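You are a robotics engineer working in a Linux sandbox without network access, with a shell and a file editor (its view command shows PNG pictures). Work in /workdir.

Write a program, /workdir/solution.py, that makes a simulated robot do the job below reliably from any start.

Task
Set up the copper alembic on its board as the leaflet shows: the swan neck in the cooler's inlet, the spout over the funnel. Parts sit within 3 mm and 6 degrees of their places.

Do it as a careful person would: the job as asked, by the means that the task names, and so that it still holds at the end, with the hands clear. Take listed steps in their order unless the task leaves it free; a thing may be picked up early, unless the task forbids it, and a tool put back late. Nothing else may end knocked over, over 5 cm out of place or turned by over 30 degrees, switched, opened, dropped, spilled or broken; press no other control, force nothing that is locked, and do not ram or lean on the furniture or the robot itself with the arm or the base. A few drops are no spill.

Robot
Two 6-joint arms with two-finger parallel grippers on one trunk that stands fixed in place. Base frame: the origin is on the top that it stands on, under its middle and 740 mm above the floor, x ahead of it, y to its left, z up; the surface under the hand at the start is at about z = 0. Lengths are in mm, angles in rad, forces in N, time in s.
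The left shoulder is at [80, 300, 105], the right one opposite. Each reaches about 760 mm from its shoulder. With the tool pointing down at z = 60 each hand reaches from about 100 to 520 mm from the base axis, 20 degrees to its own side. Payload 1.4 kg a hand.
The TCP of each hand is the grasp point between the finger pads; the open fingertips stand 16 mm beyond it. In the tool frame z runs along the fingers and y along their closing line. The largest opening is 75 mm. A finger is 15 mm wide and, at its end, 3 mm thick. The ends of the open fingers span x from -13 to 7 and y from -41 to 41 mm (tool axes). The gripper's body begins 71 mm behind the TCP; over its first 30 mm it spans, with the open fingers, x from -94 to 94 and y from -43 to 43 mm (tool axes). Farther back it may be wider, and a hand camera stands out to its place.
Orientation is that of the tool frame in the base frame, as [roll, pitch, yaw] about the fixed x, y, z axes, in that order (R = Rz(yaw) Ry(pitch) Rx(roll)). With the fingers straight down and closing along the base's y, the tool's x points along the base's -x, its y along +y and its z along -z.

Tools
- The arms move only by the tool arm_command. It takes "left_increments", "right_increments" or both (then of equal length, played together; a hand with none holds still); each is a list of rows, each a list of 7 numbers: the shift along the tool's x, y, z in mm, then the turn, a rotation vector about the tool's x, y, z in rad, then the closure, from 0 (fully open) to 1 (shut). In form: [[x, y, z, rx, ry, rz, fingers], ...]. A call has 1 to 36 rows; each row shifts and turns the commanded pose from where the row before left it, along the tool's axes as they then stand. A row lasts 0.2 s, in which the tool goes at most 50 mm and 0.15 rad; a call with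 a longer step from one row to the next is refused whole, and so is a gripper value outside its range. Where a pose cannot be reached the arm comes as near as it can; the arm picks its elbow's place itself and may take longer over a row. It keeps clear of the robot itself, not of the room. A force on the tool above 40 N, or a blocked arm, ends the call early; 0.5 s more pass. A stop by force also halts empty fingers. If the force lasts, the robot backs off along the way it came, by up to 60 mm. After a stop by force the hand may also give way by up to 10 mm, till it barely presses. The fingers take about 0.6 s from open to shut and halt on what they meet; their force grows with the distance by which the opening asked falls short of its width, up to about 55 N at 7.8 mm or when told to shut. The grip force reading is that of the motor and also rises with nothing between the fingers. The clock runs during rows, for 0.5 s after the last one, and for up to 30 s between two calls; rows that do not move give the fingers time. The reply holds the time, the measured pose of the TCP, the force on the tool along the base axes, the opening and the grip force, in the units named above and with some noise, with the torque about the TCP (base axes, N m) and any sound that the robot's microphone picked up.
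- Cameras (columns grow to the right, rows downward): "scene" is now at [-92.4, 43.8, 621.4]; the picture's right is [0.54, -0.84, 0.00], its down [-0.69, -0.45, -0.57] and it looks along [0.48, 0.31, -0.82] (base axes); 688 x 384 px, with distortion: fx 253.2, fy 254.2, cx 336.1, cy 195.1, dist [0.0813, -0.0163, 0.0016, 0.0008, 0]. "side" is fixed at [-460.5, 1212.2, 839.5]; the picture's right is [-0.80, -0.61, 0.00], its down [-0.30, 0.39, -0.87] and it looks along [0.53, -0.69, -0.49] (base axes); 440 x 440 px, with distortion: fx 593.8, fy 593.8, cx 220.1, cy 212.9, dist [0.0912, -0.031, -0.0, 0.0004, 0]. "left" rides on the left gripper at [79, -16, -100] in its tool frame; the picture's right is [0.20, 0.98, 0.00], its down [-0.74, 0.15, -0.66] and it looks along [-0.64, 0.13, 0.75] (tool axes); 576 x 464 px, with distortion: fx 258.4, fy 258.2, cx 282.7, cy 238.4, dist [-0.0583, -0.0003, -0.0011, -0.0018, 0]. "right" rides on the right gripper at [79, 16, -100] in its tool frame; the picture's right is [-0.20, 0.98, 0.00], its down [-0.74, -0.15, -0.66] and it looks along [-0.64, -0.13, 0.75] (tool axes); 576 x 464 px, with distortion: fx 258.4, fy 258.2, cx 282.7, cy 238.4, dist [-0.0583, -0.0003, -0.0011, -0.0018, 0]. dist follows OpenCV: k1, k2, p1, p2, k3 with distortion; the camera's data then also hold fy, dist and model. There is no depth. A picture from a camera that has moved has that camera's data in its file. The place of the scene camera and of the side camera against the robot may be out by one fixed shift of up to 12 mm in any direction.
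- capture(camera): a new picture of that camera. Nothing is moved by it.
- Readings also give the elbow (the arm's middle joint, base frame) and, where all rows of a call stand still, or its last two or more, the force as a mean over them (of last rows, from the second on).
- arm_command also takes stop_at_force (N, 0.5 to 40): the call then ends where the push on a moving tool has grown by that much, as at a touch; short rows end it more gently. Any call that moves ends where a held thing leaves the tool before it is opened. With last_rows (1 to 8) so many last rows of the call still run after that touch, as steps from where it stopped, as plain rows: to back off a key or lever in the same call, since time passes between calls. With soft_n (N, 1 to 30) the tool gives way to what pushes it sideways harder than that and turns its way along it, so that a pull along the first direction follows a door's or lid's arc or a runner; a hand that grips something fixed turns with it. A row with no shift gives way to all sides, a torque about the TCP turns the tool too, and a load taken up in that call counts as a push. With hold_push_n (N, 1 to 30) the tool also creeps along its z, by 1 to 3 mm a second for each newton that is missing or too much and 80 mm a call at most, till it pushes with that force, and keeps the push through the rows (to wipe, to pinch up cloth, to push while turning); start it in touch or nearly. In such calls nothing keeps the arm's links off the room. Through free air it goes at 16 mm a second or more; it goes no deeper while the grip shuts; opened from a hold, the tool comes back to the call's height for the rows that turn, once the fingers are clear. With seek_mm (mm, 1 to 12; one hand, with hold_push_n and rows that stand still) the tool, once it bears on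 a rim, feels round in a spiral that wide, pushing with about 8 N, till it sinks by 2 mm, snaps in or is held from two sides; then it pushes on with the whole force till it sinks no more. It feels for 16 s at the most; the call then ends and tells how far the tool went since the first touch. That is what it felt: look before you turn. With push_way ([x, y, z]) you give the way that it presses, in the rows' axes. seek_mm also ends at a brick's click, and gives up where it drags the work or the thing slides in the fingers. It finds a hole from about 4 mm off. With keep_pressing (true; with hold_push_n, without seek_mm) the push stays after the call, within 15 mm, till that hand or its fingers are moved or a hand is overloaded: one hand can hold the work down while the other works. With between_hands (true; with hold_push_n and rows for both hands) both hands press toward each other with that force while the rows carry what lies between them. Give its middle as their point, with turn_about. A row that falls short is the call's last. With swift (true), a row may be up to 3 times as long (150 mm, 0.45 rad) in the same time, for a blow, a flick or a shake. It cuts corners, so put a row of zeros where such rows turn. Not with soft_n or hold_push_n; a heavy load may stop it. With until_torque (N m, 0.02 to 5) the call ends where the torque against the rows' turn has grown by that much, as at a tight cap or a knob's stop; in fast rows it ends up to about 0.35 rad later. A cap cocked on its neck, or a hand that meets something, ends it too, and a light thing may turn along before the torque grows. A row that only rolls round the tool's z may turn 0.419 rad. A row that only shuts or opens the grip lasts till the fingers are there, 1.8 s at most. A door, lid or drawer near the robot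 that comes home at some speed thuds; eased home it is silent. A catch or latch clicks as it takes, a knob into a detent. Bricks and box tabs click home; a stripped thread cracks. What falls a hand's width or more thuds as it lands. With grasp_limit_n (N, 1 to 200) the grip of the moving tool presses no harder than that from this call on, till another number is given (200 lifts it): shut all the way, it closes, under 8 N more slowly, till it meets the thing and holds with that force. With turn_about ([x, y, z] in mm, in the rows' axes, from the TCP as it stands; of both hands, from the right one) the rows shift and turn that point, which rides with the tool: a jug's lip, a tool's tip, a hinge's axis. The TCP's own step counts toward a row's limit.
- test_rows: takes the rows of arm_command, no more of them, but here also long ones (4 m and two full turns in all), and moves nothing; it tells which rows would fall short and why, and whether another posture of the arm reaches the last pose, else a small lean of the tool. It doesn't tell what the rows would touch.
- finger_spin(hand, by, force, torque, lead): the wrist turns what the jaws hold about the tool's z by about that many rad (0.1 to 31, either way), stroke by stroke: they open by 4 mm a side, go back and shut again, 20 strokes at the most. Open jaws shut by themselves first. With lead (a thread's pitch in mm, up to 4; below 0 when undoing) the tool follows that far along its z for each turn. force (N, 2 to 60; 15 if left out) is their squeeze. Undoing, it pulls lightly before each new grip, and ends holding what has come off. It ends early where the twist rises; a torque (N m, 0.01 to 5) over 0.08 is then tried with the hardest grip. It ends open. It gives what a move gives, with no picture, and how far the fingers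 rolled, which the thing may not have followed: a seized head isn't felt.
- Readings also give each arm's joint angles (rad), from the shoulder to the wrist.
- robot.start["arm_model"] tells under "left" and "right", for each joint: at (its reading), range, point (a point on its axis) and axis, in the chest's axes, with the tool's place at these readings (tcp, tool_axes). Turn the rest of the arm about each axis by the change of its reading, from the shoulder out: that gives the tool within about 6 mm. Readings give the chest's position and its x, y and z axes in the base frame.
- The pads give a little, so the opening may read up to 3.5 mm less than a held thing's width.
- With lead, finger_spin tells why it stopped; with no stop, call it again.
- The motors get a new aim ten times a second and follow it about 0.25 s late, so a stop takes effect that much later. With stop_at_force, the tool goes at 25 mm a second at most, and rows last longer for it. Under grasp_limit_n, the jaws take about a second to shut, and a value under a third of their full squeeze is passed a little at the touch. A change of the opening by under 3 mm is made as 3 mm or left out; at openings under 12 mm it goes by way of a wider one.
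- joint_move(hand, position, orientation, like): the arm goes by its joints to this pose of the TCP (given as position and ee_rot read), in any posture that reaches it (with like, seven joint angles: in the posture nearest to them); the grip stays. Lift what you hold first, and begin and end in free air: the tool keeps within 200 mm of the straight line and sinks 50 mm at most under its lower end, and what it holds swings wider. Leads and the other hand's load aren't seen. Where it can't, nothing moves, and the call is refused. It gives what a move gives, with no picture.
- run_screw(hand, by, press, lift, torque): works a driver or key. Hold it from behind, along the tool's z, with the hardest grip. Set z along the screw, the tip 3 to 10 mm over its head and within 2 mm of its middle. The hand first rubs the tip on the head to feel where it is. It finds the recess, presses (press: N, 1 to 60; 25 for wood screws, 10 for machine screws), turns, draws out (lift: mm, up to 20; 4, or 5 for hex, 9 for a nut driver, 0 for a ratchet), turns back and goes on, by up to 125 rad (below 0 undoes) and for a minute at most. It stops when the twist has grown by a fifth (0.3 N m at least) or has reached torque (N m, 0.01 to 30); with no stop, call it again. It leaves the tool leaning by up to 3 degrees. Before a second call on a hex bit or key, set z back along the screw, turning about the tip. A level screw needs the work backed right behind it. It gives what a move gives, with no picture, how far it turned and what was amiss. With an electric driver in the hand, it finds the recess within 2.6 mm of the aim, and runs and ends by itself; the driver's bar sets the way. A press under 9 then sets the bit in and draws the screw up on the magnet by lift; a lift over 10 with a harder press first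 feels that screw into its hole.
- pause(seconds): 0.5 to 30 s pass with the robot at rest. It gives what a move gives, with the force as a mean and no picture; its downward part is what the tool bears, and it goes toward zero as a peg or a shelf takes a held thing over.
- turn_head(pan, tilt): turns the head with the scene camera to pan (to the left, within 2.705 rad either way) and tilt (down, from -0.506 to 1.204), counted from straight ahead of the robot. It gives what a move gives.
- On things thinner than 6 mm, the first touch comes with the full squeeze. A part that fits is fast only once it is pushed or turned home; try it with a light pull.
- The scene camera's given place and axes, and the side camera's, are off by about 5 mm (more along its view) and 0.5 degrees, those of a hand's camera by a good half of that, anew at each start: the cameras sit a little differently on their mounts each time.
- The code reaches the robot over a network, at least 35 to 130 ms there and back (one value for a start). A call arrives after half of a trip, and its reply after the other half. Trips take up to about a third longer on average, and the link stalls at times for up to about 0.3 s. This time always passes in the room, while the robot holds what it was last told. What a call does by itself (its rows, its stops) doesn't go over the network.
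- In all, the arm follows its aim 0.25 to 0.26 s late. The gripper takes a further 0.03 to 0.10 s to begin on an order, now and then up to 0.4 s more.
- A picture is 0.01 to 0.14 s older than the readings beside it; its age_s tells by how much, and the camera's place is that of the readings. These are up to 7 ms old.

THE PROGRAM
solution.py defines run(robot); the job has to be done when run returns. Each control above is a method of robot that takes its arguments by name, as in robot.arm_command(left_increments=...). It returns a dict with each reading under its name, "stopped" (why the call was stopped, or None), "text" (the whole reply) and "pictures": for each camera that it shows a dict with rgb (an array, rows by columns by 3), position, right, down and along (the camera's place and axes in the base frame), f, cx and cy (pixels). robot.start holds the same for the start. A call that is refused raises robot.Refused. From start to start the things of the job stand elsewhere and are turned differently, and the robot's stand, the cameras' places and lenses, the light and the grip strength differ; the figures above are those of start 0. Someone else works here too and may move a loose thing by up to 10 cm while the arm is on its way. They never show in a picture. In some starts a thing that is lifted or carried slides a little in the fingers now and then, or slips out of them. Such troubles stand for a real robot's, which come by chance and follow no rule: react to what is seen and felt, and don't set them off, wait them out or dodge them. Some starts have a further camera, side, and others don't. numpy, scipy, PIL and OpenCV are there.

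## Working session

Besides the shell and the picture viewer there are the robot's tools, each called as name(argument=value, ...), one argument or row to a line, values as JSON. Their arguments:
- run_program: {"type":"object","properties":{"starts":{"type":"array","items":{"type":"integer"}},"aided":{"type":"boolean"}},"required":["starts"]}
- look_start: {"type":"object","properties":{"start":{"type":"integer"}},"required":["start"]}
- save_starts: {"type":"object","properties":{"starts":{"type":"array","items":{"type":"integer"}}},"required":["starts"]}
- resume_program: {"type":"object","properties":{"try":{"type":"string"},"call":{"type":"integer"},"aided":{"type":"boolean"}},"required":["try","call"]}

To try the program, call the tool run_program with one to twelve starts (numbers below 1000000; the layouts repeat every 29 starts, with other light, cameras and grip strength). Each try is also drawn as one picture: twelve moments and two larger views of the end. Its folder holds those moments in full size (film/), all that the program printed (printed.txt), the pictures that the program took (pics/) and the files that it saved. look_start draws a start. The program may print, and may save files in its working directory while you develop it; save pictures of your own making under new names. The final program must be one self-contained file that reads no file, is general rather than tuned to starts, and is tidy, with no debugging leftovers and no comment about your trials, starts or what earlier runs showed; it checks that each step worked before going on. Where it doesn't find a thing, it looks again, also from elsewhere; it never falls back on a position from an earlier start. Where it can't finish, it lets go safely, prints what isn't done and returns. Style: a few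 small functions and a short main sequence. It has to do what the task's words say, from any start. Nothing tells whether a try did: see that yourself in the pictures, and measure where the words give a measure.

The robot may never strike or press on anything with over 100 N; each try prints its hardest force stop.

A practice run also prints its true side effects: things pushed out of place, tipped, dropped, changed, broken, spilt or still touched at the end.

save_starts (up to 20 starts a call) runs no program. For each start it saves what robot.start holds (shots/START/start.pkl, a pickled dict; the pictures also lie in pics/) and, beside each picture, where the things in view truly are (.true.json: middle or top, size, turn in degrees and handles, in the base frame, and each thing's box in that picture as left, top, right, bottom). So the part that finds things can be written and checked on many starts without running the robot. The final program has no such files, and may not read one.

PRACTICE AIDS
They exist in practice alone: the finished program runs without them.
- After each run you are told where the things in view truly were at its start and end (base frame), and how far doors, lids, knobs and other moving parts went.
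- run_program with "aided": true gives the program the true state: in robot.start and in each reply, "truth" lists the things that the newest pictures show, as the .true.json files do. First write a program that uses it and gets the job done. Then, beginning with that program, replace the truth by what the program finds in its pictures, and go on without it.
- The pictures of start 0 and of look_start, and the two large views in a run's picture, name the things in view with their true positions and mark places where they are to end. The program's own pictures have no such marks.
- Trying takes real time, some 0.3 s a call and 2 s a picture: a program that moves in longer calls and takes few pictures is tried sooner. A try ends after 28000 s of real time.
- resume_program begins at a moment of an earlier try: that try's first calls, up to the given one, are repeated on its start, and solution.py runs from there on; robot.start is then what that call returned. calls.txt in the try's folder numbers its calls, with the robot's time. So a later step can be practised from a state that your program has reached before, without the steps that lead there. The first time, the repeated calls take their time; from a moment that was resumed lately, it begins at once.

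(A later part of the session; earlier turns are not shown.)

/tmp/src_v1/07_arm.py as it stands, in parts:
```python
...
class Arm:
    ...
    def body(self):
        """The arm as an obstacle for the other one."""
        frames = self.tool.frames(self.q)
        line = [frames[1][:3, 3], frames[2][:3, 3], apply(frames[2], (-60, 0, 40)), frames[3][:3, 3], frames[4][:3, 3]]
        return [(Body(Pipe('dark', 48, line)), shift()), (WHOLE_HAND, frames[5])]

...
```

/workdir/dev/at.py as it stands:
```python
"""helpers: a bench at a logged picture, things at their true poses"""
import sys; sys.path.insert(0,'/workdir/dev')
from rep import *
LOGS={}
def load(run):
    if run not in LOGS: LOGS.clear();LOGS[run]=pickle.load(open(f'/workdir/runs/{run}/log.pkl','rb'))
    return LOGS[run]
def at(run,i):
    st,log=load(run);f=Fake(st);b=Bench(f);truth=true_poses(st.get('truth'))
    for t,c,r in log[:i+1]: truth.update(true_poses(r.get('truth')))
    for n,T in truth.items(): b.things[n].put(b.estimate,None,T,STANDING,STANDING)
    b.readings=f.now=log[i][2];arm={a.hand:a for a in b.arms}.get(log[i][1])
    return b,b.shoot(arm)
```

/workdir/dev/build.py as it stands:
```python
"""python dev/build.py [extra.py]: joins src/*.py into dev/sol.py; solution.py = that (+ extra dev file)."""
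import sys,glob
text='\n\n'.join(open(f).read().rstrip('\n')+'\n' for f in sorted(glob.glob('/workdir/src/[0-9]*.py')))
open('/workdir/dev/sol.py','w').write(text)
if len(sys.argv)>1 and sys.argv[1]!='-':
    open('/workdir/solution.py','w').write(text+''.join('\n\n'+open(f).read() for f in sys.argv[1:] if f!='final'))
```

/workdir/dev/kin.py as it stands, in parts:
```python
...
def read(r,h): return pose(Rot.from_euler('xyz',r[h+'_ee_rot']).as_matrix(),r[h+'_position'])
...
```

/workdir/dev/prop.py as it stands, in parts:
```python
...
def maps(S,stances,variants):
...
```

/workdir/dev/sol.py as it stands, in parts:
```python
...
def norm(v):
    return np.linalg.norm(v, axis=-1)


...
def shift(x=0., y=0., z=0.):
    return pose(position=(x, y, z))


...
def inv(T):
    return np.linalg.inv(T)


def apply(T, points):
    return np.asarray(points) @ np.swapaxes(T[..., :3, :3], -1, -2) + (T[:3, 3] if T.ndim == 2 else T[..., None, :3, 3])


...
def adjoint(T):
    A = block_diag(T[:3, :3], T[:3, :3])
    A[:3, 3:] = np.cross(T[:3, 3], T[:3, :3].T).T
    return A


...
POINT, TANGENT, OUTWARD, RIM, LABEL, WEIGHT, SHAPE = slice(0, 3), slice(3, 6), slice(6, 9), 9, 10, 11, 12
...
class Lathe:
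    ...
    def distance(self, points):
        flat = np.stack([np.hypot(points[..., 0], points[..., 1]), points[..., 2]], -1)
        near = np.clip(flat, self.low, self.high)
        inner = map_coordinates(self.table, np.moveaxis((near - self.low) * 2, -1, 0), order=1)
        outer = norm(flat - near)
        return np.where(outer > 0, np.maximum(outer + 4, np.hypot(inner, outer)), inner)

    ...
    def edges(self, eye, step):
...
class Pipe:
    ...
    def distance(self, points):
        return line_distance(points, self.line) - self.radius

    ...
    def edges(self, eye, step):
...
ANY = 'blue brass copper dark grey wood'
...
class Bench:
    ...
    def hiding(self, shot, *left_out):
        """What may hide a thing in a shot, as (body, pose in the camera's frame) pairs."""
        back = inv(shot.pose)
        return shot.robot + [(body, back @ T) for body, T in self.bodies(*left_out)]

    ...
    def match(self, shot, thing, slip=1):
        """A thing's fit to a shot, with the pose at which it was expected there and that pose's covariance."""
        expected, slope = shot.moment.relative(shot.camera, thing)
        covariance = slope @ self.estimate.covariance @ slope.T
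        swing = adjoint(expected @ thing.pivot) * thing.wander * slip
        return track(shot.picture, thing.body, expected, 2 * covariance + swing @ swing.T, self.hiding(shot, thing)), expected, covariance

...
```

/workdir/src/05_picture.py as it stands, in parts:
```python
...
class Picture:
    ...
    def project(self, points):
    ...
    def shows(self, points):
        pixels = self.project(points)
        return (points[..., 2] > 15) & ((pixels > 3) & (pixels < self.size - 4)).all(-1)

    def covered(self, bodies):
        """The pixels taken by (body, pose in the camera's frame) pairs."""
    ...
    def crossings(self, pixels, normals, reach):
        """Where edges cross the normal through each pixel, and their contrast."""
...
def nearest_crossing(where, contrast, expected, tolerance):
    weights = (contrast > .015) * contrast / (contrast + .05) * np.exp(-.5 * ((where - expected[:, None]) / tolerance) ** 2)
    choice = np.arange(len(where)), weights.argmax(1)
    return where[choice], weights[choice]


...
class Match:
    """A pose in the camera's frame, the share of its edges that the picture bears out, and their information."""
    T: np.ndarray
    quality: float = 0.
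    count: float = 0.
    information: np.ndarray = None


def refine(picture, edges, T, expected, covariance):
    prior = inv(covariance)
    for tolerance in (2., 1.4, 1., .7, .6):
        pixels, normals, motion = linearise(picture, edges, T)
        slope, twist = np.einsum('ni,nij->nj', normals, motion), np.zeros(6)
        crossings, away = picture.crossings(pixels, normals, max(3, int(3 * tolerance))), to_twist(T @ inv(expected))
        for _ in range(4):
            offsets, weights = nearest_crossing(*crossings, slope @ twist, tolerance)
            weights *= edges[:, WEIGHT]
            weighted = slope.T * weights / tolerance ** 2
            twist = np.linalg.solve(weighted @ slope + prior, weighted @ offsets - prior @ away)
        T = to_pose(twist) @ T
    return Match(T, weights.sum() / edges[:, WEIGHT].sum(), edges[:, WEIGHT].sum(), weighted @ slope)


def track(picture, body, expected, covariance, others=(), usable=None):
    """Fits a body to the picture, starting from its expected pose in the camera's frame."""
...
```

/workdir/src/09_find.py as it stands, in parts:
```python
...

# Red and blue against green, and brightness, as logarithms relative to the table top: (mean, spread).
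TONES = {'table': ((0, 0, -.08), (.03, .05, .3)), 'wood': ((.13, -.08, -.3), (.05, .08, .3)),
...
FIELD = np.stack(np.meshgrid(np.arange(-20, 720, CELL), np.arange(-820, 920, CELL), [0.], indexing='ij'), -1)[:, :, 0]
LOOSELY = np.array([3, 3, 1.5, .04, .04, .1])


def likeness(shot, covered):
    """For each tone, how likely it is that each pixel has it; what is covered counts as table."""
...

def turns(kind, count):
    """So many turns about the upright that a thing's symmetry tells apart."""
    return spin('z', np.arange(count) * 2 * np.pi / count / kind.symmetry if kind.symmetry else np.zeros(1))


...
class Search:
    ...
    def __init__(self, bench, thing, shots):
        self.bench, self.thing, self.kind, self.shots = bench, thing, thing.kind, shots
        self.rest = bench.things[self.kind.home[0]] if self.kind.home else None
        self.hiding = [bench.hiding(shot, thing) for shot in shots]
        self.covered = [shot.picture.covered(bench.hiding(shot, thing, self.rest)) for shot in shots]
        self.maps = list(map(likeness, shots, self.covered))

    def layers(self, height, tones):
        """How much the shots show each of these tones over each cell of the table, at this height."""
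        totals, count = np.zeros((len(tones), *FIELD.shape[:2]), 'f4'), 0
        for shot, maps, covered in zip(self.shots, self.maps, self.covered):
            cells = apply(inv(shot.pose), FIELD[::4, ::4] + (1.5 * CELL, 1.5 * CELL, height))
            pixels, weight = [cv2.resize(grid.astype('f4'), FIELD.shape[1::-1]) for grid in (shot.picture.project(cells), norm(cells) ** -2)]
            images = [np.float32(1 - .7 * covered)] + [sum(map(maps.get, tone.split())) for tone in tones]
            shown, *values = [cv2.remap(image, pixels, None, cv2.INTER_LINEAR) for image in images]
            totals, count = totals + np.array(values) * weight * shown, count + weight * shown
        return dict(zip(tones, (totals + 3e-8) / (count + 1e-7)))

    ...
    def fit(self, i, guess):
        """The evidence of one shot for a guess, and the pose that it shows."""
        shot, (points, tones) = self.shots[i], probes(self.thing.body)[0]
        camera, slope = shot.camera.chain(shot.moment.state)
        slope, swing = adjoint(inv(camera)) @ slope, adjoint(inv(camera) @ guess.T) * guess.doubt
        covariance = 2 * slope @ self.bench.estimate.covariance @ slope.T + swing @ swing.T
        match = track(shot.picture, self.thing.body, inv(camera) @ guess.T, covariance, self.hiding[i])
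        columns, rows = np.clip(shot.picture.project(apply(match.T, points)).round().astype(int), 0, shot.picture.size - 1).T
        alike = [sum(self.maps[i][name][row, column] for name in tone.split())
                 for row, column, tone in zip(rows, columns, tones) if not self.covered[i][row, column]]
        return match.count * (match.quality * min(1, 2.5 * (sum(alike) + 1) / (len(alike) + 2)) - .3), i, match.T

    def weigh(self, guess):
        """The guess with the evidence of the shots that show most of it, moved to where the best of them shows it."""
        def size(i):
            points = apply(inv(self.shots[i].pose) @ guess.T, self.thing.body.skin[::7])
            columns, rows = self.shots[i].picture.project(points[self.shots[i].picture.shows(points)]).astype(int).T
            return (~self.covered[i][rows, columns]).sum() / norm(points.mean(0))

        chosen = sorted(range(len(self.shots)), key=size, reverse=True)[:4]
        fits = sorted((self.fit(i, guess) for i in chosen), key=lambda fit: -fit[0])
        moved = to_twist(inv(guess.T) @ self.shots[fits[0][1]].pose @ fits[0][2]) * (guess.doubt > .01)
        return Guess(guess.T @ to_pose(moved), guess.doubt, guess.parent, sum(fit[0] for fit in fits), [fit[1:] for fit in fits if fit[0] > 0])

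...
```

View /tmp/a.png

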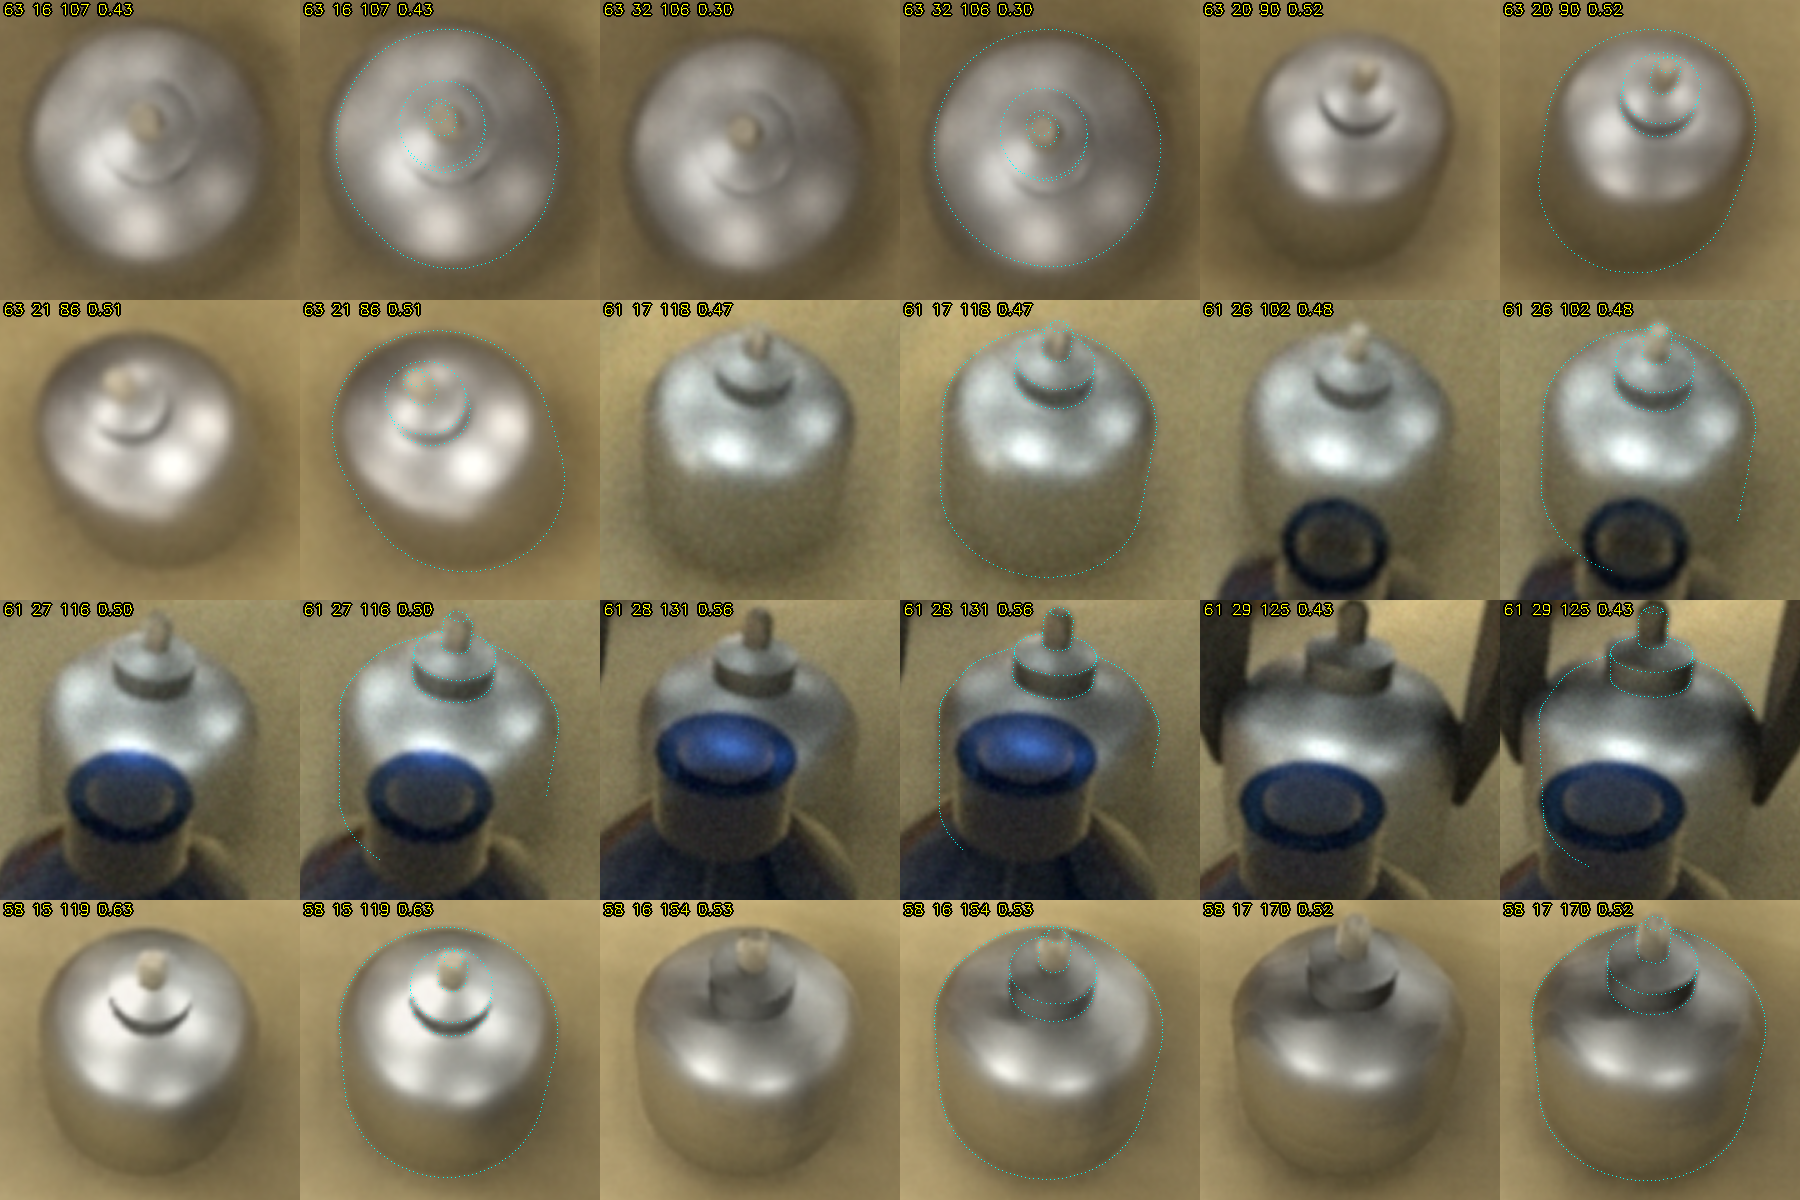

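```bash
cd /workdir && cat > /tmp/half.py <<'EOF'
import sys; sys.path.insert(0,'/workdir/dev')
from at import *
import copy
def halved(p):
    h=copy.copy(p);h.__dict__.pop('grain',None);h.image=cv2.pyrDown(p.rgb.astype('f4'));h.focal=p.focal/2;h.centre=p.centre/2;h.size=np.array(h.image.shape[1::-1]);h.blurred={};return h
for run in sys.argv[1:]:
    st,log=load(run);n=0
    for i,(tag,cam,r) in enumerate(log):
        if tag not in('take burner','put burner') or cam=='scene': continue
        n+=1
        if n>7: break
        b,s=at(run,i);t=b.things['burner'];p=s.picture;h=halved(p);H=s.robot+[x for x in b.hiding(s,t)[len(s.robot):]]
        E=b.match(s,t)[0].T;sw=adjoint(E)*(2,2,.5,.005,.005,.01);C=sw@sw.T;out=[]
        for q in (p,h):
            m=track(q,t.body,E,C,H);null=[]
            for a in range(8):
                E2=E@shift(65*np.cos(a*.785),65*np.sin(a*.785));sw=adjoint(E2)*(5,5,.5,.005,.005,.01);m2=track(q,t.body,E2,sw@sw.T,H+[(t.body,E)])
                if m2.count>25: null.append(m2.quality)
            out.append('%3d %.2f d%.1f null %.2f %.2f'%(m.count,m.quality,norm((m.T-E)[:3,3]),np.median(null or [0]),max(null or [0])))
        print(run,i,tag[:4],*out,sep=' | ')
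EOF
export OMP_NUM_THREADS=1 OPENBLAS_NUM_THREADS=1; ls runs | tr '\n' ' '; (python /tmp/half.py 018_start63 018_start61 018_start58 > /tmp/o1 2>&1 &  python /tmp/half.py 015_start0 015_start5 015_start19 > /tmp/o2 2>&1; wait); cat /tmp/o1 /tmp/o2
```

```text
002_start1 004_start0 005_start0 006_start0 007_start0 008_start14 008_start17 008_start19 008_start26 009_start17 010_start0 010_start9 011_start17 011_start19 011_start26 012_start19 012_start5 013_start5 014_start0 014_start19 015_start0 015_start19 015_start5 016_start19 017_start31 017_start37 017_start40 017_start43 017_start44 017_start52 017_start54 017_start57 018_start58 018_start61 018_start63 018_start63 | 16 | take | 104 0.35 d0.2 null 0.06 0.12 |  60 0.44 d0.3 null 0.12 0.23
018_start63 | 24 | take | 110 0.29 d0.2 null 0.05 0.14 |  61 0.41 d0.6 null 0.11 0.22
018_start63 | 32 | take | 103 0.29 d0.2 null 0.07 0.12 |  58 0.42 d0.7 null 0.08 0.18
018_start63 | 39 | take | 109 0.31 d0.0 null 0.06 0.13 |  61 0.43 d0.4 null 0.11 0.27
018_start63 | 47 | take |  99 0.46 d0.1 null 0.06 0.11 |  56 0.59 d0.3 null 0.10 0.15
018_start63 | 54 | take | 100 0.46 d0.1 null 0.08 0.14 |  56 0.61 d0.2 null 0.11 0.21
018_start63 | 62 | take |  98 0.48 d0.1 null 0.08 0.12 |  55 0.60 d0.2 null 0.10 0.19
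018_start61 | 17 | take | 117 0.47 d0.1 null 0.18 0.22 |  64 0.54 d0.4 null 0.21 0.28
018_start61 | 18 | take | 175 0.26 d3.3 null 0.18 0.26 |  88 0.33 d1.3 null 0.19 0.35
018_start61 | 26 | take | 100 0.47 d0.0 null 0.16 0.34 |  58 0.57 d0.1 null 0.18 0.44
018_start61 | 27 | take | 117 0.51 d0.0 null 0.18 0.33 |  64 0.58 d0.2 null 0.21 0.46
018_start61 | 28 | take | 131 0.56 d0.1 null 0.21 0.29 |  67 0.64 d0.2 null 0.27 0.40
018_start61 | 29 | take | 135 0.55 d0.2 null 0.21 0.35 |  76 0.64 d0.3 null 0.29 0.35
018_start61 | 30 | put  | 158 0.53 d0.1 null 0.24 0.37 |  90 0.66 d0.3 null 0.32 0.37
018_start58 | 15 | take | 119 0.63 d0.0 null 0.08 0.13 |  67 0.70 d0.1 null 0.16 0.27
018_start58 | 16 | take | 152 0.52 d0.0 null 0.08 0.11 |  80 0.58 d0.4 null 0.16 0.21
018_start58 | 17 | take | 170 0.51 d0.4 null 0.09 0.11 |  91 0.57 d0.3 null 0.19 0.20
018_start58 | 18 | take | 174 0.57 d0.9 null 0.10 0.22 |  88 0.71 d0.9 null 0.15 0.19
018_start58 | 19 | put  | 173 0.57 d1.4 null 0.14 0.26 |  88 0.68 d1.6 null 0.16 0.26
018_start58 | 20 | put  |  36 0.73 d0.0 null 0.25 0.29 |  16 0.80 d0.3 null 0.31 0.39
018_start58 | 21 | put  | 174 0.59 d2.6 null 0.10 0.23 |  92 0.71 d2.3 null 0.18 0.22
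015_start0 | 9 | take | 159 0.54 d0.0 null 0.08 0.13 |  82 0.55 d0.2 null 0.16 0.24
015_start0 | 10 | take | 174 0.50 d0.0 null 0.13 0.20 |  92 0.55 d0.1 null 0.18 0.25
015_start0 | 11 | take | 189 0.60 d1.2 null 0.15 0.36 |  97 0.74 d1.2 null 0.14 0.24
015_start0 | 12 | put  | 189 0.62 d1.7 null 0.15 0.32 |  98 0.72 d1.8 null 0.18 0.35
015_start0 | 13 | put  |  24 0.68 d0.0 null 0.20 0.23 |  15 0.68 d0.5 null 0.24 0.28
015_start0 | 14 | put  | 189 0.64 d1.3 null 0.14 0.31 |  98 0.77 d1.4 null 0.16 0.23
015_start0 | 15 | put  |  24 0.78 d0.1 null 0.19 0.22 |  12 0.85 d0.3 null 0.24 0.30
015_start5 | 9 | take | 148 0.61 d0.0 null 0.13 0.20 |  79 0.64 d1.1 null 0.17 0.41
015_start5 | 10 | take | 171 0.61 d0.1 null 0.12 0.27 |  85 0.68 d1.0 null 0.19 0.41
015_start5 | 11 | take | 170 0.55 d2.0 null 0.18 0.33 |  91 0.68 d1.9 null 0.20 0.44
015_start5 | 12 | put  | 172 0.61 d2.1 null 0.18 0.38 |  92 0.69 d1.9 null 0.25 0.55
015_start5 | 13 | put  |  43 0.67 d0.3 null 0.19 0.43 |  19 0.77 d0.1 null 0.32 0.52
015_start5 | 14 | put  | 170 0.65 d2.5 null 0.11 0.35 |  94 0.72 d2.1 null 0.17 0.50
015_start5 | 15 | put  |  43 0.61 d0.2 null 0.17 0.22 |  20 0.75 d0.3 null 0.30 0.32
015_start19 | 9 | take | 144 0.54 d1.5 null 0.08 0.25 |  78 0.61 d0.2 null 0.15 0.31
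015_start19 | 10 | take | 173 0.56 d0.9 null 0.10 0.23 |  90 0.66 d0.1 null 0.13 0.31
015_start19 | 11 | take | 170 0.59 d3.1 null 0.09 0.17 |  94 0.67 d2.5 null 0.18 0.28
015_start19 | 12 | put  | 176 0.54 d1.6 null 0.17 0.33 |  95 0.67 d1.8 null 0.22 0.24
015_start19 | 13 | put  |  45 0.62 d0.1 null 0.25 0.38 |  23 0.76 d0.1 null 0.27 0.33
015_start19 | 14 | put  | 173 0.57 d2.2 null 0.14 0.33 |  96 0.67 d2.0 null 0.23 0.46
015_start19 | 15 | put  |  44 0.66 d0.1 null 0.25 0.30 |  21 0.72 d0.2 null 0.30 0.37
```

```bash
cd /workdir && python - <<'EOF'
def sub(path, old, new, count=1):
    s=open(path).read(); assert s.count(old)>=1, (path, old); open(path,'w').write(s.replace(old,new,count))
sub('src/05_picture.py','''    """A pose in the camera's frame, the share of its edges that the picture bears out, and their information."""
    T: np.ndarray
    quality: float = 0.
    count: float = 0.
    information: np.ndarray = None
''','''    """A pose in the camera's frame, the share of its edges that the picture bears out, their count and
    information, and the share that the picture would bear out by chance."""
    T: np.ndarray
    quality: float = 0.
    count: float = 0.
    information: np.ndarray = None
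    chance: float = 1.

    @property
    def convincing(self):
        return self.quality > min(.36, .08 + 2.5 * self.chance)
''')
sub('src/05_picture.py','''    return Match(T, weights.sum() / edges[:, WEIGHT].sum(), edges[:, WEIGHT].sum(), weighted @ slope)''',
'''    chance = nearest_crossing(*picture.crossings(pixels + 7 * normals, normals, 3), 0 * offsets, tolerance)[1].mean()
    return Match(T, weights.sum() / edges[:, WEIGHT].sum(), edges[:, WEIGHT].sum(), weighted @ slope, chance)''')
s=open('/tmp/half.py').read()
s=s.replace("for q in (p,h):","for q in (p,):").replace("null.append(m2.quality)","null.append('%.2f/%.2f%s'%(m2.quality,m2.chance,'*'*int(m2.convincing)))")
s=s.replace("'%3d %.2f d%.1f null %.2f %.2f'%(m.count,m.quality,norm((m.T-E)[:3,3]),np.median(null or [0]),max(null or [0]))","'%3d %.2f/%.2f null '%(m.count,m.quality,m.chance)+' '.join(null)")
open('/tmp/half.py','w').write(s)
EOF
python dev/build.py;export OMP_NUM_THREADS=1 OPENBLAS_NUM_THREADS=1; (python /tmp/half.py 018_start63 018_start61 018_start58 > /tmp/o1 2>&1 &  python /tmp/half.py 015_start0 015_start5 015_start19 > /tmp/o2 2>&1; wait); cat /tmp/o1 /tmp/o2 | cut -c10-
```

```text
63 | 16 | take | 104 0.35/0.10 null 0.06/0.05 0.08/0.04 0.12/0.10 0.04/0.03 0.05/0.02 0.05/0.01 0.05/0.03 0.12/0.08
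63 | 24 | take | 109 0.31/0.14 null 0.05/0.03 0.12/0.06 0.12/0.07 0.02/0.02 0.04/0.01 0.03/0.03 0.05/0.03 0.11/0.11
63 | 32 | take | 104 0.31/0.11 null 0.12/0.07 0.07/0.04 0.12/0.08 0.04/0.03 0.04/0.03 0.05/0.02 0.06/0.03 0.12/0.05
63 | 39 | take | 106 0.28/0.13 null 0.06/0.04 0.11/0.08 0.06/0.04 0.03/0.03 0.04/0.04 0.05/0.05 0.06/0.03 0.13/0.07
63 | 47 | take | 100 0.45/0.15 null 0.07/0.04 0.07/0.05 0.12/0.10 0.04/0.03 0.05/0.04 0.05/0.02 0.05/0.05 0.12/0.06
63 | 54 | take | 102 0.45/0.14 null 0.14/0.04 0.13/0.08 0.14/0.11 0.05/0.02 0.04/0.04 0.05/0.01 0.05/0.03 0.11/0.07
63 | 62 | take | 118 0.33/0.14 null 0.11/0.07 0.09/0.05 0.07/0.04 0.04/0.02 0.05/0.03 0.04/0.01 0.05/0.04 0.13/0.06
61 | 17 | take | 117 0.47/0.15 null 0.13/0.12 0.22/0.15 0.16/0.13 0.16/0.14 0.12/0.10 0.18/0.15 0.20/0.14 0.15/0.10
61 | 18 | take | 172 0.26/0.19 null 0.24/0.20 0.25/0.17 0.19/0.15 0.17/0.14 0.14/0.12 0.14/0.13
61 | 26 | take |  98 0.47/0.15 null 0.25/0.17 0.23/0.15 0.16/0.14 0.33/0.18 0.15/0.13 0.14/0.11 0.16/0.15 0.15/0.11
61 | 27 | take | 116 0.51/0.16 null 0.23/0.22 0.23/0.18 0.18/0.17 0.33/0.18 0.19/0.15 0.14/0.11 0.13/0.12 0.16/0.09
61 | 28 | take | 132 0.56/0.14 null 0.26/0.20 0.24/0.16 0.26/0.19 0.31/0.18 0.17/0.15 0.15/0.14 0.14/0.13 0.15/0.11
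61 | 29 | take | 135 0.55/0.18 null 0.34/0.20 0.24/0.11 0.27/0.19 0.22/0.16 0.20/0.18 0.19/0.17 0.16/0.13 0.20/0.17
61 | 30 | put  | 161 0.53/0.18 null 0.31/0.21 0.24/0.09 0.22/0.14 0.23/0.14 0.16/0.11 0.18/0.14 0.28/0.12 0.30/0.18
58 | 15 | take | 118 0.63/0.12 null 0.09/0.05 0.05/0.03 0.08/0.03 0.06/0.06 0.03/0.02 0.13/0.04 0.13/0.03 0.05/0.03
58 | 16 | take | 152 0.52/0.10 null 0.08/0.05 0.09/0.07 0.11/0.06 0.06/0.06 0.01/0.01 0.10/0.02 0.04/0.03 0.07/0.04
58 | 17 | take | 170 0.51/0.13 null 0.08/0.10 0.10/0.07 0.11/0.07 0.08/0.06 0.01/0.01 0.10/0.05 0.06/0.05 0.08/0.09
58 | 18 | take | 173 0.57/0.13 null 0.21/0.08 0.14/0.10 0.06/0.05 0.08/0.05 0.07/0.05 0.09/0.10
58 | 19 | put  | 172 0.57/0.10 null 0.13/0.09 0.26/0.15 0.18/0.14 0.07/0.05 0.09/0.05 0.07/0.04 0.12/0.08
58 | 20 | put  |  36 0.73/0.17 null 0.25/0.12 0.16/0.17 0.23/0.21 0.22/0.17 0.29/0.16 0.25/0.20
58 | 21 | put  | 175 0.60/0.14 null 0.27/0.06* 0.16/0.05 0.09/0.07 0.07/0.06 0.11/0.04 0.08/0.06 0.11/0.06
0 | 9 | take | 159 0.54/0.13 null 0.13/0.10 0.07/0.07 0.09/0.03 0.08/0.06 0.03/0.01 0.11/0.08 0.08/0.04 0.09/0.07
0 | 10 | take | 174 0.50/0.15 null 0.13/0.11 0.11/0.08 0.19/0.09 0.17/0.13 0.03/0.02 0.12/0.05 0.12/0.08 0.13/0.04
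0 | 11 | take | 189 0.60/0.16 null 0.29/0.05* 0.37/0.09* 0.19/0.12 0.15/0.11 0.06/0.05 0.10/0.07 0.09/0.07 0.09/0.13
0 | 12 | put  | 189 0.62/0.17 null 0.28/0.10 0.21/0.16 0.22/0.13 0.18/0.11 0.09/0.07 0.11/0.08 0.08/0.06 0.15/0.09
0 | 13 | put  |  24 0.68/0.13 null 0.20/0.11 0.18/0.15 0.21/0.12 0.21/0.15 0.18/0.15
0 | 14 | put  | 190 0.65/0.23 null 0.15/0.04 0.32/0.12 0.19/0.09 0.13/0.08 0.07/0.06 0.14/0.08 0.10/0.06 0.09/0.11
0 | 15 | put  |  24 0.78/0.22 null 0.19/0.14 0.16/0.14 0.18/0.16 0.15/0.15 0.23/0.17
5 | 9 | take | 148 0.61/0.10 null 0.24/0.14 0.26/0.22 0.11/0.10 0.09/0.05 0.07/0.07 0.04/0.02 0.15/0.08 0.15/0.08
5 | 10 | take | 168 0.61/0.10 null 0.26/0.16 0.25/0.19 0.12/0.09 0.12/0.10 0.07/0.06 0.09/0.06 0.11/0.07 0.13/0.06
5 | 11 | take | 173 0.56/0.17 null 0.31/0.22 0.31/0.29 0.25/0.15 0.20/0.11 0.11/0.09 0.08/0.06 0.10/0.07 0.16/0.08
5 | 12 | put  | 170 0.61/0.15 null 0.38/0.22* 0.26/0.07* 0.20/0.13 0.16/0.11 0.09/0.07 0.09/0.04 0.14/0.10 0.20/0.14
5 | 13 | put  |  43 0.66/0.25 null 0.16/0.13 0.16/0.13 0.15/0.12 0.44/0.35* 0.43/0.21* 0.24/0.12 0.19/0.16
5 | 14 | put  | 174 0.65/0.20 null 0.37/0.28* 0.29/0.16 0.20/0.09 0.10/0.10 0.09/0.09 0.10/0.07 0.11/0.07 0.11/0.07
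5 | 15 | put  |  44 0.62/0.12 null 0.17/0.11 0.06/0.05 0.15/0.13 0.13/0.13 0.21/0.13 0.20/0.16
19 | 9 | take | 145 0.58/0.10 null 0.24/0.18 0.14/0.07 0.04/0.02 0.09/0.08 0.04/0.02 0.05/0.04 0.06/0.04 0.09/0.05
19 | 10 | take | 172 0.56/0.08 null 0.25/0.15 0.09/0.02 0.06/0.03 0.09/0.05 0.05/0.02 0.13/0.08 0.10/0.08 0.09/0.04
19 | 11 | take | 172 0.60/0.12 null 0.14/0.07 0.08/0.05 0.07/0.04 0.09/0.07 0.17/0.08 0.07/0.04 0.13/0.05
19 | 12 | put  | 175 0.55/0.15 null 0.32/0.13 0.11/0.10 0.14/0.09 0.12/0.06 0.14/0.09 0.15/0.10 0.19/0.15 0.23/0.13
19 | 13 | put  |  45 0.62/0.24 null 0.28/0.20 0.26/0.20 0.21/0.17 0.38/0.22* 0.37/0.23* 0.19/0.13 0.22/0.14
19 | 14 | put  | 174 0.57/0.21 null 0.35/0.08* 0.14/0.10 0.08/0.07 0.11/0.12 0.10/0.06 0.16/0.10 0.20/0.06 0.34/0.21
19 | 15 | put  |  44 0.66/0.19 null 0.18/0.15 0.29/0.19 0.23/0.18 0.22/0.20 0.26/0.17 0.23/0.15 0.24/0.21
```

```bash
cd /workdir && python - <<'EOF'
def sub(path, old, new, count=1):
    s=open(path).read(); assert s.count(old)>=1, (path, old); open(path,'w').write(s.replace(old,new,count))
sub('src/05_picture.py','''    """A pose in the camera's frame, the share of its edges that the picture bears out, their count and
    information, and the share that the picture would bear out by chance."""
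    T: np.ndarray
    quality: float = 0.
    count: float = 0.
    information: np.ndarray = None
    chance: float = 1.

    @property
    def convincing(self):
        return self.quality > min(.36, .08 + 2.5 * self.chance)
''','''    """A pose in the camera's frame, the share of its edges that the picture bears out, their count and information."""
    T: np.ndarray
    quality: float = 0.
    count: float = 0.
    information: np.ndarray = None
''')
sub('src/05_picture.py','''    chance = nearest_crossing(*picture.crossings(pixels + 7 * normals, normals, 3), 0 * offsets, tolerance)[1].mean()
    return Match(T, weights.sum() / edges[:, WEIGHT].sum(), edges[:, WEIGHT].sum(), weighted @ slope, chance)''','''    return Match(T, weights.sum() / edges[:, WEIGHT].sum(), edges[:, WEIGHT].sum(), weighted @ slope)''')
s=open('src/09_find.py').read()
a=s.index('# Red and blue');b=s.index('def turns(')
s=s[:a]+'LOOSELY = np.array([3, 3, 1.5, .04, .04, .1])\n\n\n'+s[b:]
s=s.replace('''        self.covered = [shot.picture.covered(bench.hiding(shot, thing, self.rest)) for shot in shots]
        self.maps = list(map(likeness, shots, self.covered))
''','''        self.colours = [Colours(shot, bench.hiding(shot, thing, self.rest)) for shot in shots]
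''')
s=s.replace("for shot, maps, covered in zip(self.shots, self.maps, self.covered):","for shot, colours in zip(self.shots, self.colours):")
s=s.replace("[np.float32(1 - .7 * covered)] + [sum(map(maps.get, tone.split())) for tone in tones]","[np.float32(1 - .7 * colours.covered), *map(colours.image, tones)]")
a=s.index("        shot, (points, tones) = self.shots[i]");b=s.index("        camera, slope = shot.camera")
s=s[:a]+"        shot, body = self.shots[i], self.thing.body\n"+s[b:]
a=s.index("        match = track(shot.picture, self.thing.body, inv(camera)");b=s.index("    def weigh(")
s=s[:a]+'''        match = track(shot.picture, body, inv(camera) @ guess.T, covariance, self.hiding[i])
        return match.count * (match.quality * min(1, 2.5 * self.colours[i].share(body, match.T)) - .3), i, match.T

'''+s[b:]
s=s.replace("~self.covered[i][rows","~self.colours[i].covered[rows")
open('src/09_find.py','w').write(s)
open('src/05b_colour.py','w').write('''# ---------------------------------------------------------------- telling things by their colours

# Red and blue against green, and brightness, as logarithms relative to the table top: (mean, spread).
TONES = {'table': ((0, 0, -.08), (.03, .05, .3)), 'wood': ((.13, -.08, -.3), (.05, .08, .3)),
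         'copper': ((.5, -.25, -.85), (.2, .2, .6)), 'brass': ((.12, -.38, -.35), (.05, .14, .3)),
         'grey': ((-.07, .21, -.05), (.04, .07, .25)), 'dark': ((-.06, .2, -1.1), (.04, .12, .4)),
         'blue': ((-.25, .7, -1.2), (.12, .25, .5))}
CELL = 5.
FIELD = np.stack(np.meshgrid(np.arange(-20, 720, CELL), np.arange(-820, 920, CELL), [0.], indexing='ij'), -1)[:, :, 0]


@cache
def probes(body):
    """(points, tones) pairs: a body should show its own tones, or at least not the table, which should show round it."""
    random, inside = np.random.default_rng(0), []
    for shape in body.shapes:
        skin = shape.skin(4)
        inside += [(point, shape.tone) for point in random.choice(skin, int(len(skin) ** .5)) if shape.tone != 'table']
    points, tones = zip(*inside[::1 + len(inside) // 130])
    around = random.choice(points, 1500) + random.normal(size=(1500, 3)) * 12
    around = around[(np.abs(body.distance(around) - 13) < 5) & (around[:, 2] > 0)][:60]
    return (points, tones), (points[::2], [ANY] * len(points[::2])), (around, ['table'] * len(around))


class Colours:
    """How likely it is that each pixel of a shot has each tone. What known bodies cover counts as table."""

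    def __init__(self, shot, known):
        self.picture, self.covered = shot.picture, shot.picture.covered(known)
        red, green, blue = np.moveaxis(np.log(shot.picture.image + 8), -1, 0)
        colours, table = np.dstack([red - green, blue - green, green]), apply(inv(shot.pose), FIELD[20:110:2, 70:280:2])
        columns, rows = shot.picture.project(table[shot.picture.shows(table)]).astype(int).T
        bare = colours[rows, columns][~self.covered[rows, columns]]
        colours = colours - np.median(bare if len(bare) > 30 else colours.reshape(-1, 3), axis=0)
        odds = np.array([(1 + np.square(colours - mean) @ (.1 / width ** 2)) ** -6.5 / width.prod()
                         for mean, width in np.float32(list(TONES.values()))])
        self.maps = {tone: np.where(self.covered, tone == 'table', odd).astype('f4') for tone, odd in zip(TONES, odds / (odds.sum(0) + .2))}

    def image(self, tones):
        return sum(map(self.maps.get, tones.split()))

    def share(self, body, T):
        """How much of a body at pose T, in the camera's frame, shows its own tones."""
        points, tones = probes(body)[0]
        pixels = np.clip(self.picture.project(apply(T, points)).round().astype(int), 0, self.picture.size - 1)
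        alike = [sum(self.maps[name][row, column] for name in tone.split())
                 for (column, row), tone in zip(pixels, tones) if not self.covered[row, column]]
        return (sum(alike) + 1) / (len(alike) + 2)
''')
s=open('/tmp/half.py').read()
s=s.replace("'%.2f/%.2f%s'%(m2.quality,m2.chance,'*'*int(m2.convincing))","'%.2f/%.2f'%(m2.quality,col.share(t.body,m2.T))").replace("m.chance","col.share(t.body,m.T)").replace("out=[]","out=[];col=Colours(s,H)")
open('/tmp/half.py','w').write(s)
EOF
ls src; python dev/build.py;export OMP_NUM_THREADS=1 OPENBLAS_NUM_THREADS=1; (python /tmp/half.py 018_start63 018_start61 018_start58 > /tmp/o1 2>&1 &  python /tmp/half.py 015_start0 015_start5 015_start19 > /tmp/o2 2>&1; wait); cat /tmp/o1 /tmp/o2 | cut -c10-
```

```text
01_math.py
02_shapes.py
03_parts.py
04_kin.py
05_picture.py
05b_colour.py
06_fit.py
07_arm.py
08_bench.py
09_find.py
10_plan.py
11_handle.py
12_task.py
63 | 16 | take | 104 0.35/0.93 null 0.06/0.05 0.08/0.04 0.12/0.04 0.04/0.04 0.05/0.04 0.05/0.04 0.05/0.04 0.12/0.05
63 | 24 | take | 109 0.31/0.68 null 0.05/0.04 0.12/0.04 0.12/0.04 0.02/0.05 0.04/0.04 0.03/0.04 0.05/0.04 0.11/0.07
63 | 32 | take | 104 0.31/0.91 null 0.12/0.06 0.07/0.04 0.12/0.04 0.04/0.04 0.04/0.04 0.05/0.04 0.06/0.04 0.12/0.05
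63 | 39 | take | 106 0.28/0.71 null 0.06/0.04 0.11/0.04 0.06/0.04 0.03/0.04 0.04/0.04 0.05/0.08 0.06/0.04 0.13/0.06
63 | 47 | take | 100 0.45/0.93 null 0.07/0.06 0.07/0.04 0.12/0.04 0.04/0.05 0.05/0.04 0.05/0.04 0.05/0.04 0.12/0.05
63 | 54 | take | 102 0.45/0.94 null 0.14/0.06 0.13/0.04 0.14/0.04 0.05/0.07 0.04/0.04 0.05/0.04 0.05/0.04 0.11/0.05
63 | 62 | take | 118 0.33/0.63 null 0.11/0.06 0.09/0.04 0.07/0.04 0.04/0.04 0.05/0.04 0.04/0.04 0.05/0.04 0.13/0.06
61 | 17 | take | 117 0.47/0.56 null 0.13/0.15 0.22/0.09 0.16/0.05 0.16/0.08 0.12/0.04 0.18/0.07 0.20/0.05 0.15/0.04
61 | 18 | take | 172 0.26/0.73 null 0.24/0.25 0.25/0.12 0.19/0.06 0.17/0.04 0.14/0.04 0.14/0.04
61 | 26 | take |  98 0.47/0.65 null 0.25/0.10 0.23/0.08 0.16/0.09 0.33/0.16 0.15/0.08 0.14/0.05 0.16/0.05 0.15/0.04
61 | 27 | take | 116 0.51/0.69 null 0.23/0.26 0.23/0.09 0.18/0.06 0.33/0.10 0.19/0.13 0.14/0.04 0.13/0.07 0.16/0.12
61 | 28 | take | 132 0.56/0.47 null 0.26/0.33 0.24/0.10 0.26/0.08 0.31/0.12 0.17/0.10 0.15/0.05 0.14/0.30 0.15/0.05
61 | 29 | take | 135 0.55/0.48 null 0.34/0.46 0.24/0.50 0.27/0.10 0.22/0.09 0.20/0.13 0.19/0.07 0.16/0.11 0.20/0.26
61 | 30 | put  | 161 0.53/0.65 null 0.31/0.50 0.24/0.13 0.22/0.09 0.23/0.50 0.16/0.50 0.18/0.26 0.28/0.33 0.30/0.35
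58 | 15 | take | 118 0.63/0.54 null 0.09/0.05 0.05/0.07 0.08/0.05 0.06/0.06 0.03/0.08 0.13/0.50 0.13/0.15 0.05/0.04
58 | 16 | take | 152 0.52/0.52 null 0.08/0.14 0.09/0.04 0.11/0.06 0.06/0.05 0.01/0.09 0.10/0.25 0.04/0.08 0.07/0.06
58 | 17 | take | 170 0.51/0.49 null 0.08/0.07 0.10/0.05 0.11/0.08 0.08/0.06 0.01/0.07 0.10/0.25 0.06/0.07 0.08/0.06
58 | 18 | take | 173 0.57/0.29 null 0.21/0.08 0.14/0.05 0.06/0.05 0.08/0.06 0.07/0.05 0.09/0.06
58 | 19 | put  | 172 0.57/0.52 null 0.13/0.26 0.26/0.13 0.18/0.23 0.07/0.50 0.09/0.50 0.07/0.07 0.12/0.05
58 | 20 | put  |  36 0.73/0.55 null 0.25/0.25 0.16/0.06 0.23/0.05 0.22/0.34 0.29/0.50 0.25/0.50
58 | 21 | put  | 175 0.60/0.50 null 0.27/0.26 0.16/0.15 0.09/0.13 0.07/0.50 0.11/0.33 0.08/0.08 0.11/0.06
0 | 9 | take | 159 0.54/0.51 null 0.13/0.05 0.07/0.05 0.09/0.05 0.08/0.05 0.03/0.08 0.11/0.15 0.08/0.09 0.09/0.06
0 | 10 | take | 174 0.50/0.45 null 0.13/0.12 0.11/0.05 0.19/0.09 0.17/0.04 0.03/0.08 0.12/0.15 0.12/0.07 0.13/0.07
0 | 11 | take | 189 0.60/0.36 null 0.29/0.11 0.37/0.22 0.19/0.16 0.15/0.04 0.06/0.06 0.10/0.06 0.09/0.06 0.09/0.06
0 | 12 | put  | 189 0.62/0.64 null 0.28/0.25 0.21/0.22 0.22/0.09 0.18/0.06 0.09/0.50 0.11/0.50 0.08/0.06 0.15/0.05
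0 | 13 | put  |  24 0.68/0.50 null 0.20/0.09 0.18/0.06 0.21/0.11 0.21/0.17 0.18/0.50
0 | 14 | put  | 190 0.65/0.50 null 0.15/0.20 0.32/0.09 0.19/0.20 0.13/0.50 0.07/0.50 0.14/0.50 0.10/0.05 0.09/0.05
0 | 15 | put  |  24 0.78/0.50 null 0.19/0.33 0.16/0.50 0.18/0.50 0.15/0.50 0.23/0.50
5 | 9 | take | 148 0.61/0.55 null 0.24/0.07 0.26/0.46 0.11/0.05 0.09/0.05 0.07/0.09 0.04/0.05 0.15/0.06 0.15/0.20
5 | 10 | take | 168 0.61/0.51 null 0.26/0.33 0.25/0.13 0.12/0.06 0.12/0.05 0.07/0.07 0.09/0.05 0.11/0.06 0.13/0.25
5 | 11 | take | 173 0.56/0.28 null 0.31/0.22 0.31/0.50 0.25/0.50 0.20/0.08 0.11/0.04 0.08/0.05 0.10/0.07 0.16/0.50
5 | 12 | put  | 170 0.61/0.47 null 0.38/0.59 0.26/0.50 0.20/0.11 0.16/0.07 0.09/0.25 0.09/0.50 0.14/0.14 0.20/0.10
5 | 13 | put  |  43 0.66/0.55 null 0.16/0.27 0.16/0.06 0.15/0.06 0.44/0.10 0.43/0.07 0.24/0.06 0.19/0.61
5 | 14 | put  | 174 0.65/0.49 null 0.37/0.35 0.29/0.28 0.20/0.20 0.10/0.07 0.09/0.33 0.10/0.50 0.11/0.13 0.11/0.14
5 | 15 | put  |  44 0.62/0.50 null 0.17/0.50 0.06/0.06 0.15/0.05 0.13/0.10 0.21/0.50 0.20/0.50
19 | 9 | take | 145 0.58/0.40 null 0.24/0.17 0.14/0.06 0.04/0.04 0.09/0.08 0.04/0.04 0.05/0.04 0.06/0.05 0.09/0.32
19 | 10 | take | 172 0.56/0.35 null 0.25/0.50 0.09/0.05 0.06/0.05 0.09/0.25 0.05/0.04 0.13/0.05 0.10/0.09 0.09/0.31
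19 | 11 | take | 172 0.60/0.18 null 0.14/0.06 0.08/0.06 0.07/0.04 0.09/0.04 0.17/0.05 0.07/0.11 0.13/0.15
19 | 12 | put  | 175 0.55/0.64 null 0.32/0.50 0.11/0.26 0.14/0.50 0.12/0.50 0.14/0.33 0.15/0.17 0.19/0.50 0.23/0.37
19 | 13 | put  |  45 0.62/0.50 null 0.28/0.65 0.26/0.20 0.21/0.05 0.38/0.09 0.37/0.50 0.19/0.28 0.22/0.28
19 | 14 | put  | 174 0.57/0.50 null 0.35/0.50 0.14/0.50 0.08/0.50 0.11/0.50 0.10/0.20 0.16/0.17 0.20/0.50 0.34/0.50
19 | 15 | put  |  44 0.66/0.50 null 0.18/0.50 0.29/0.50 0.23/0.05 0.22/0.05 0.26/0.13 0.23/0.50 0.24/0.33
```

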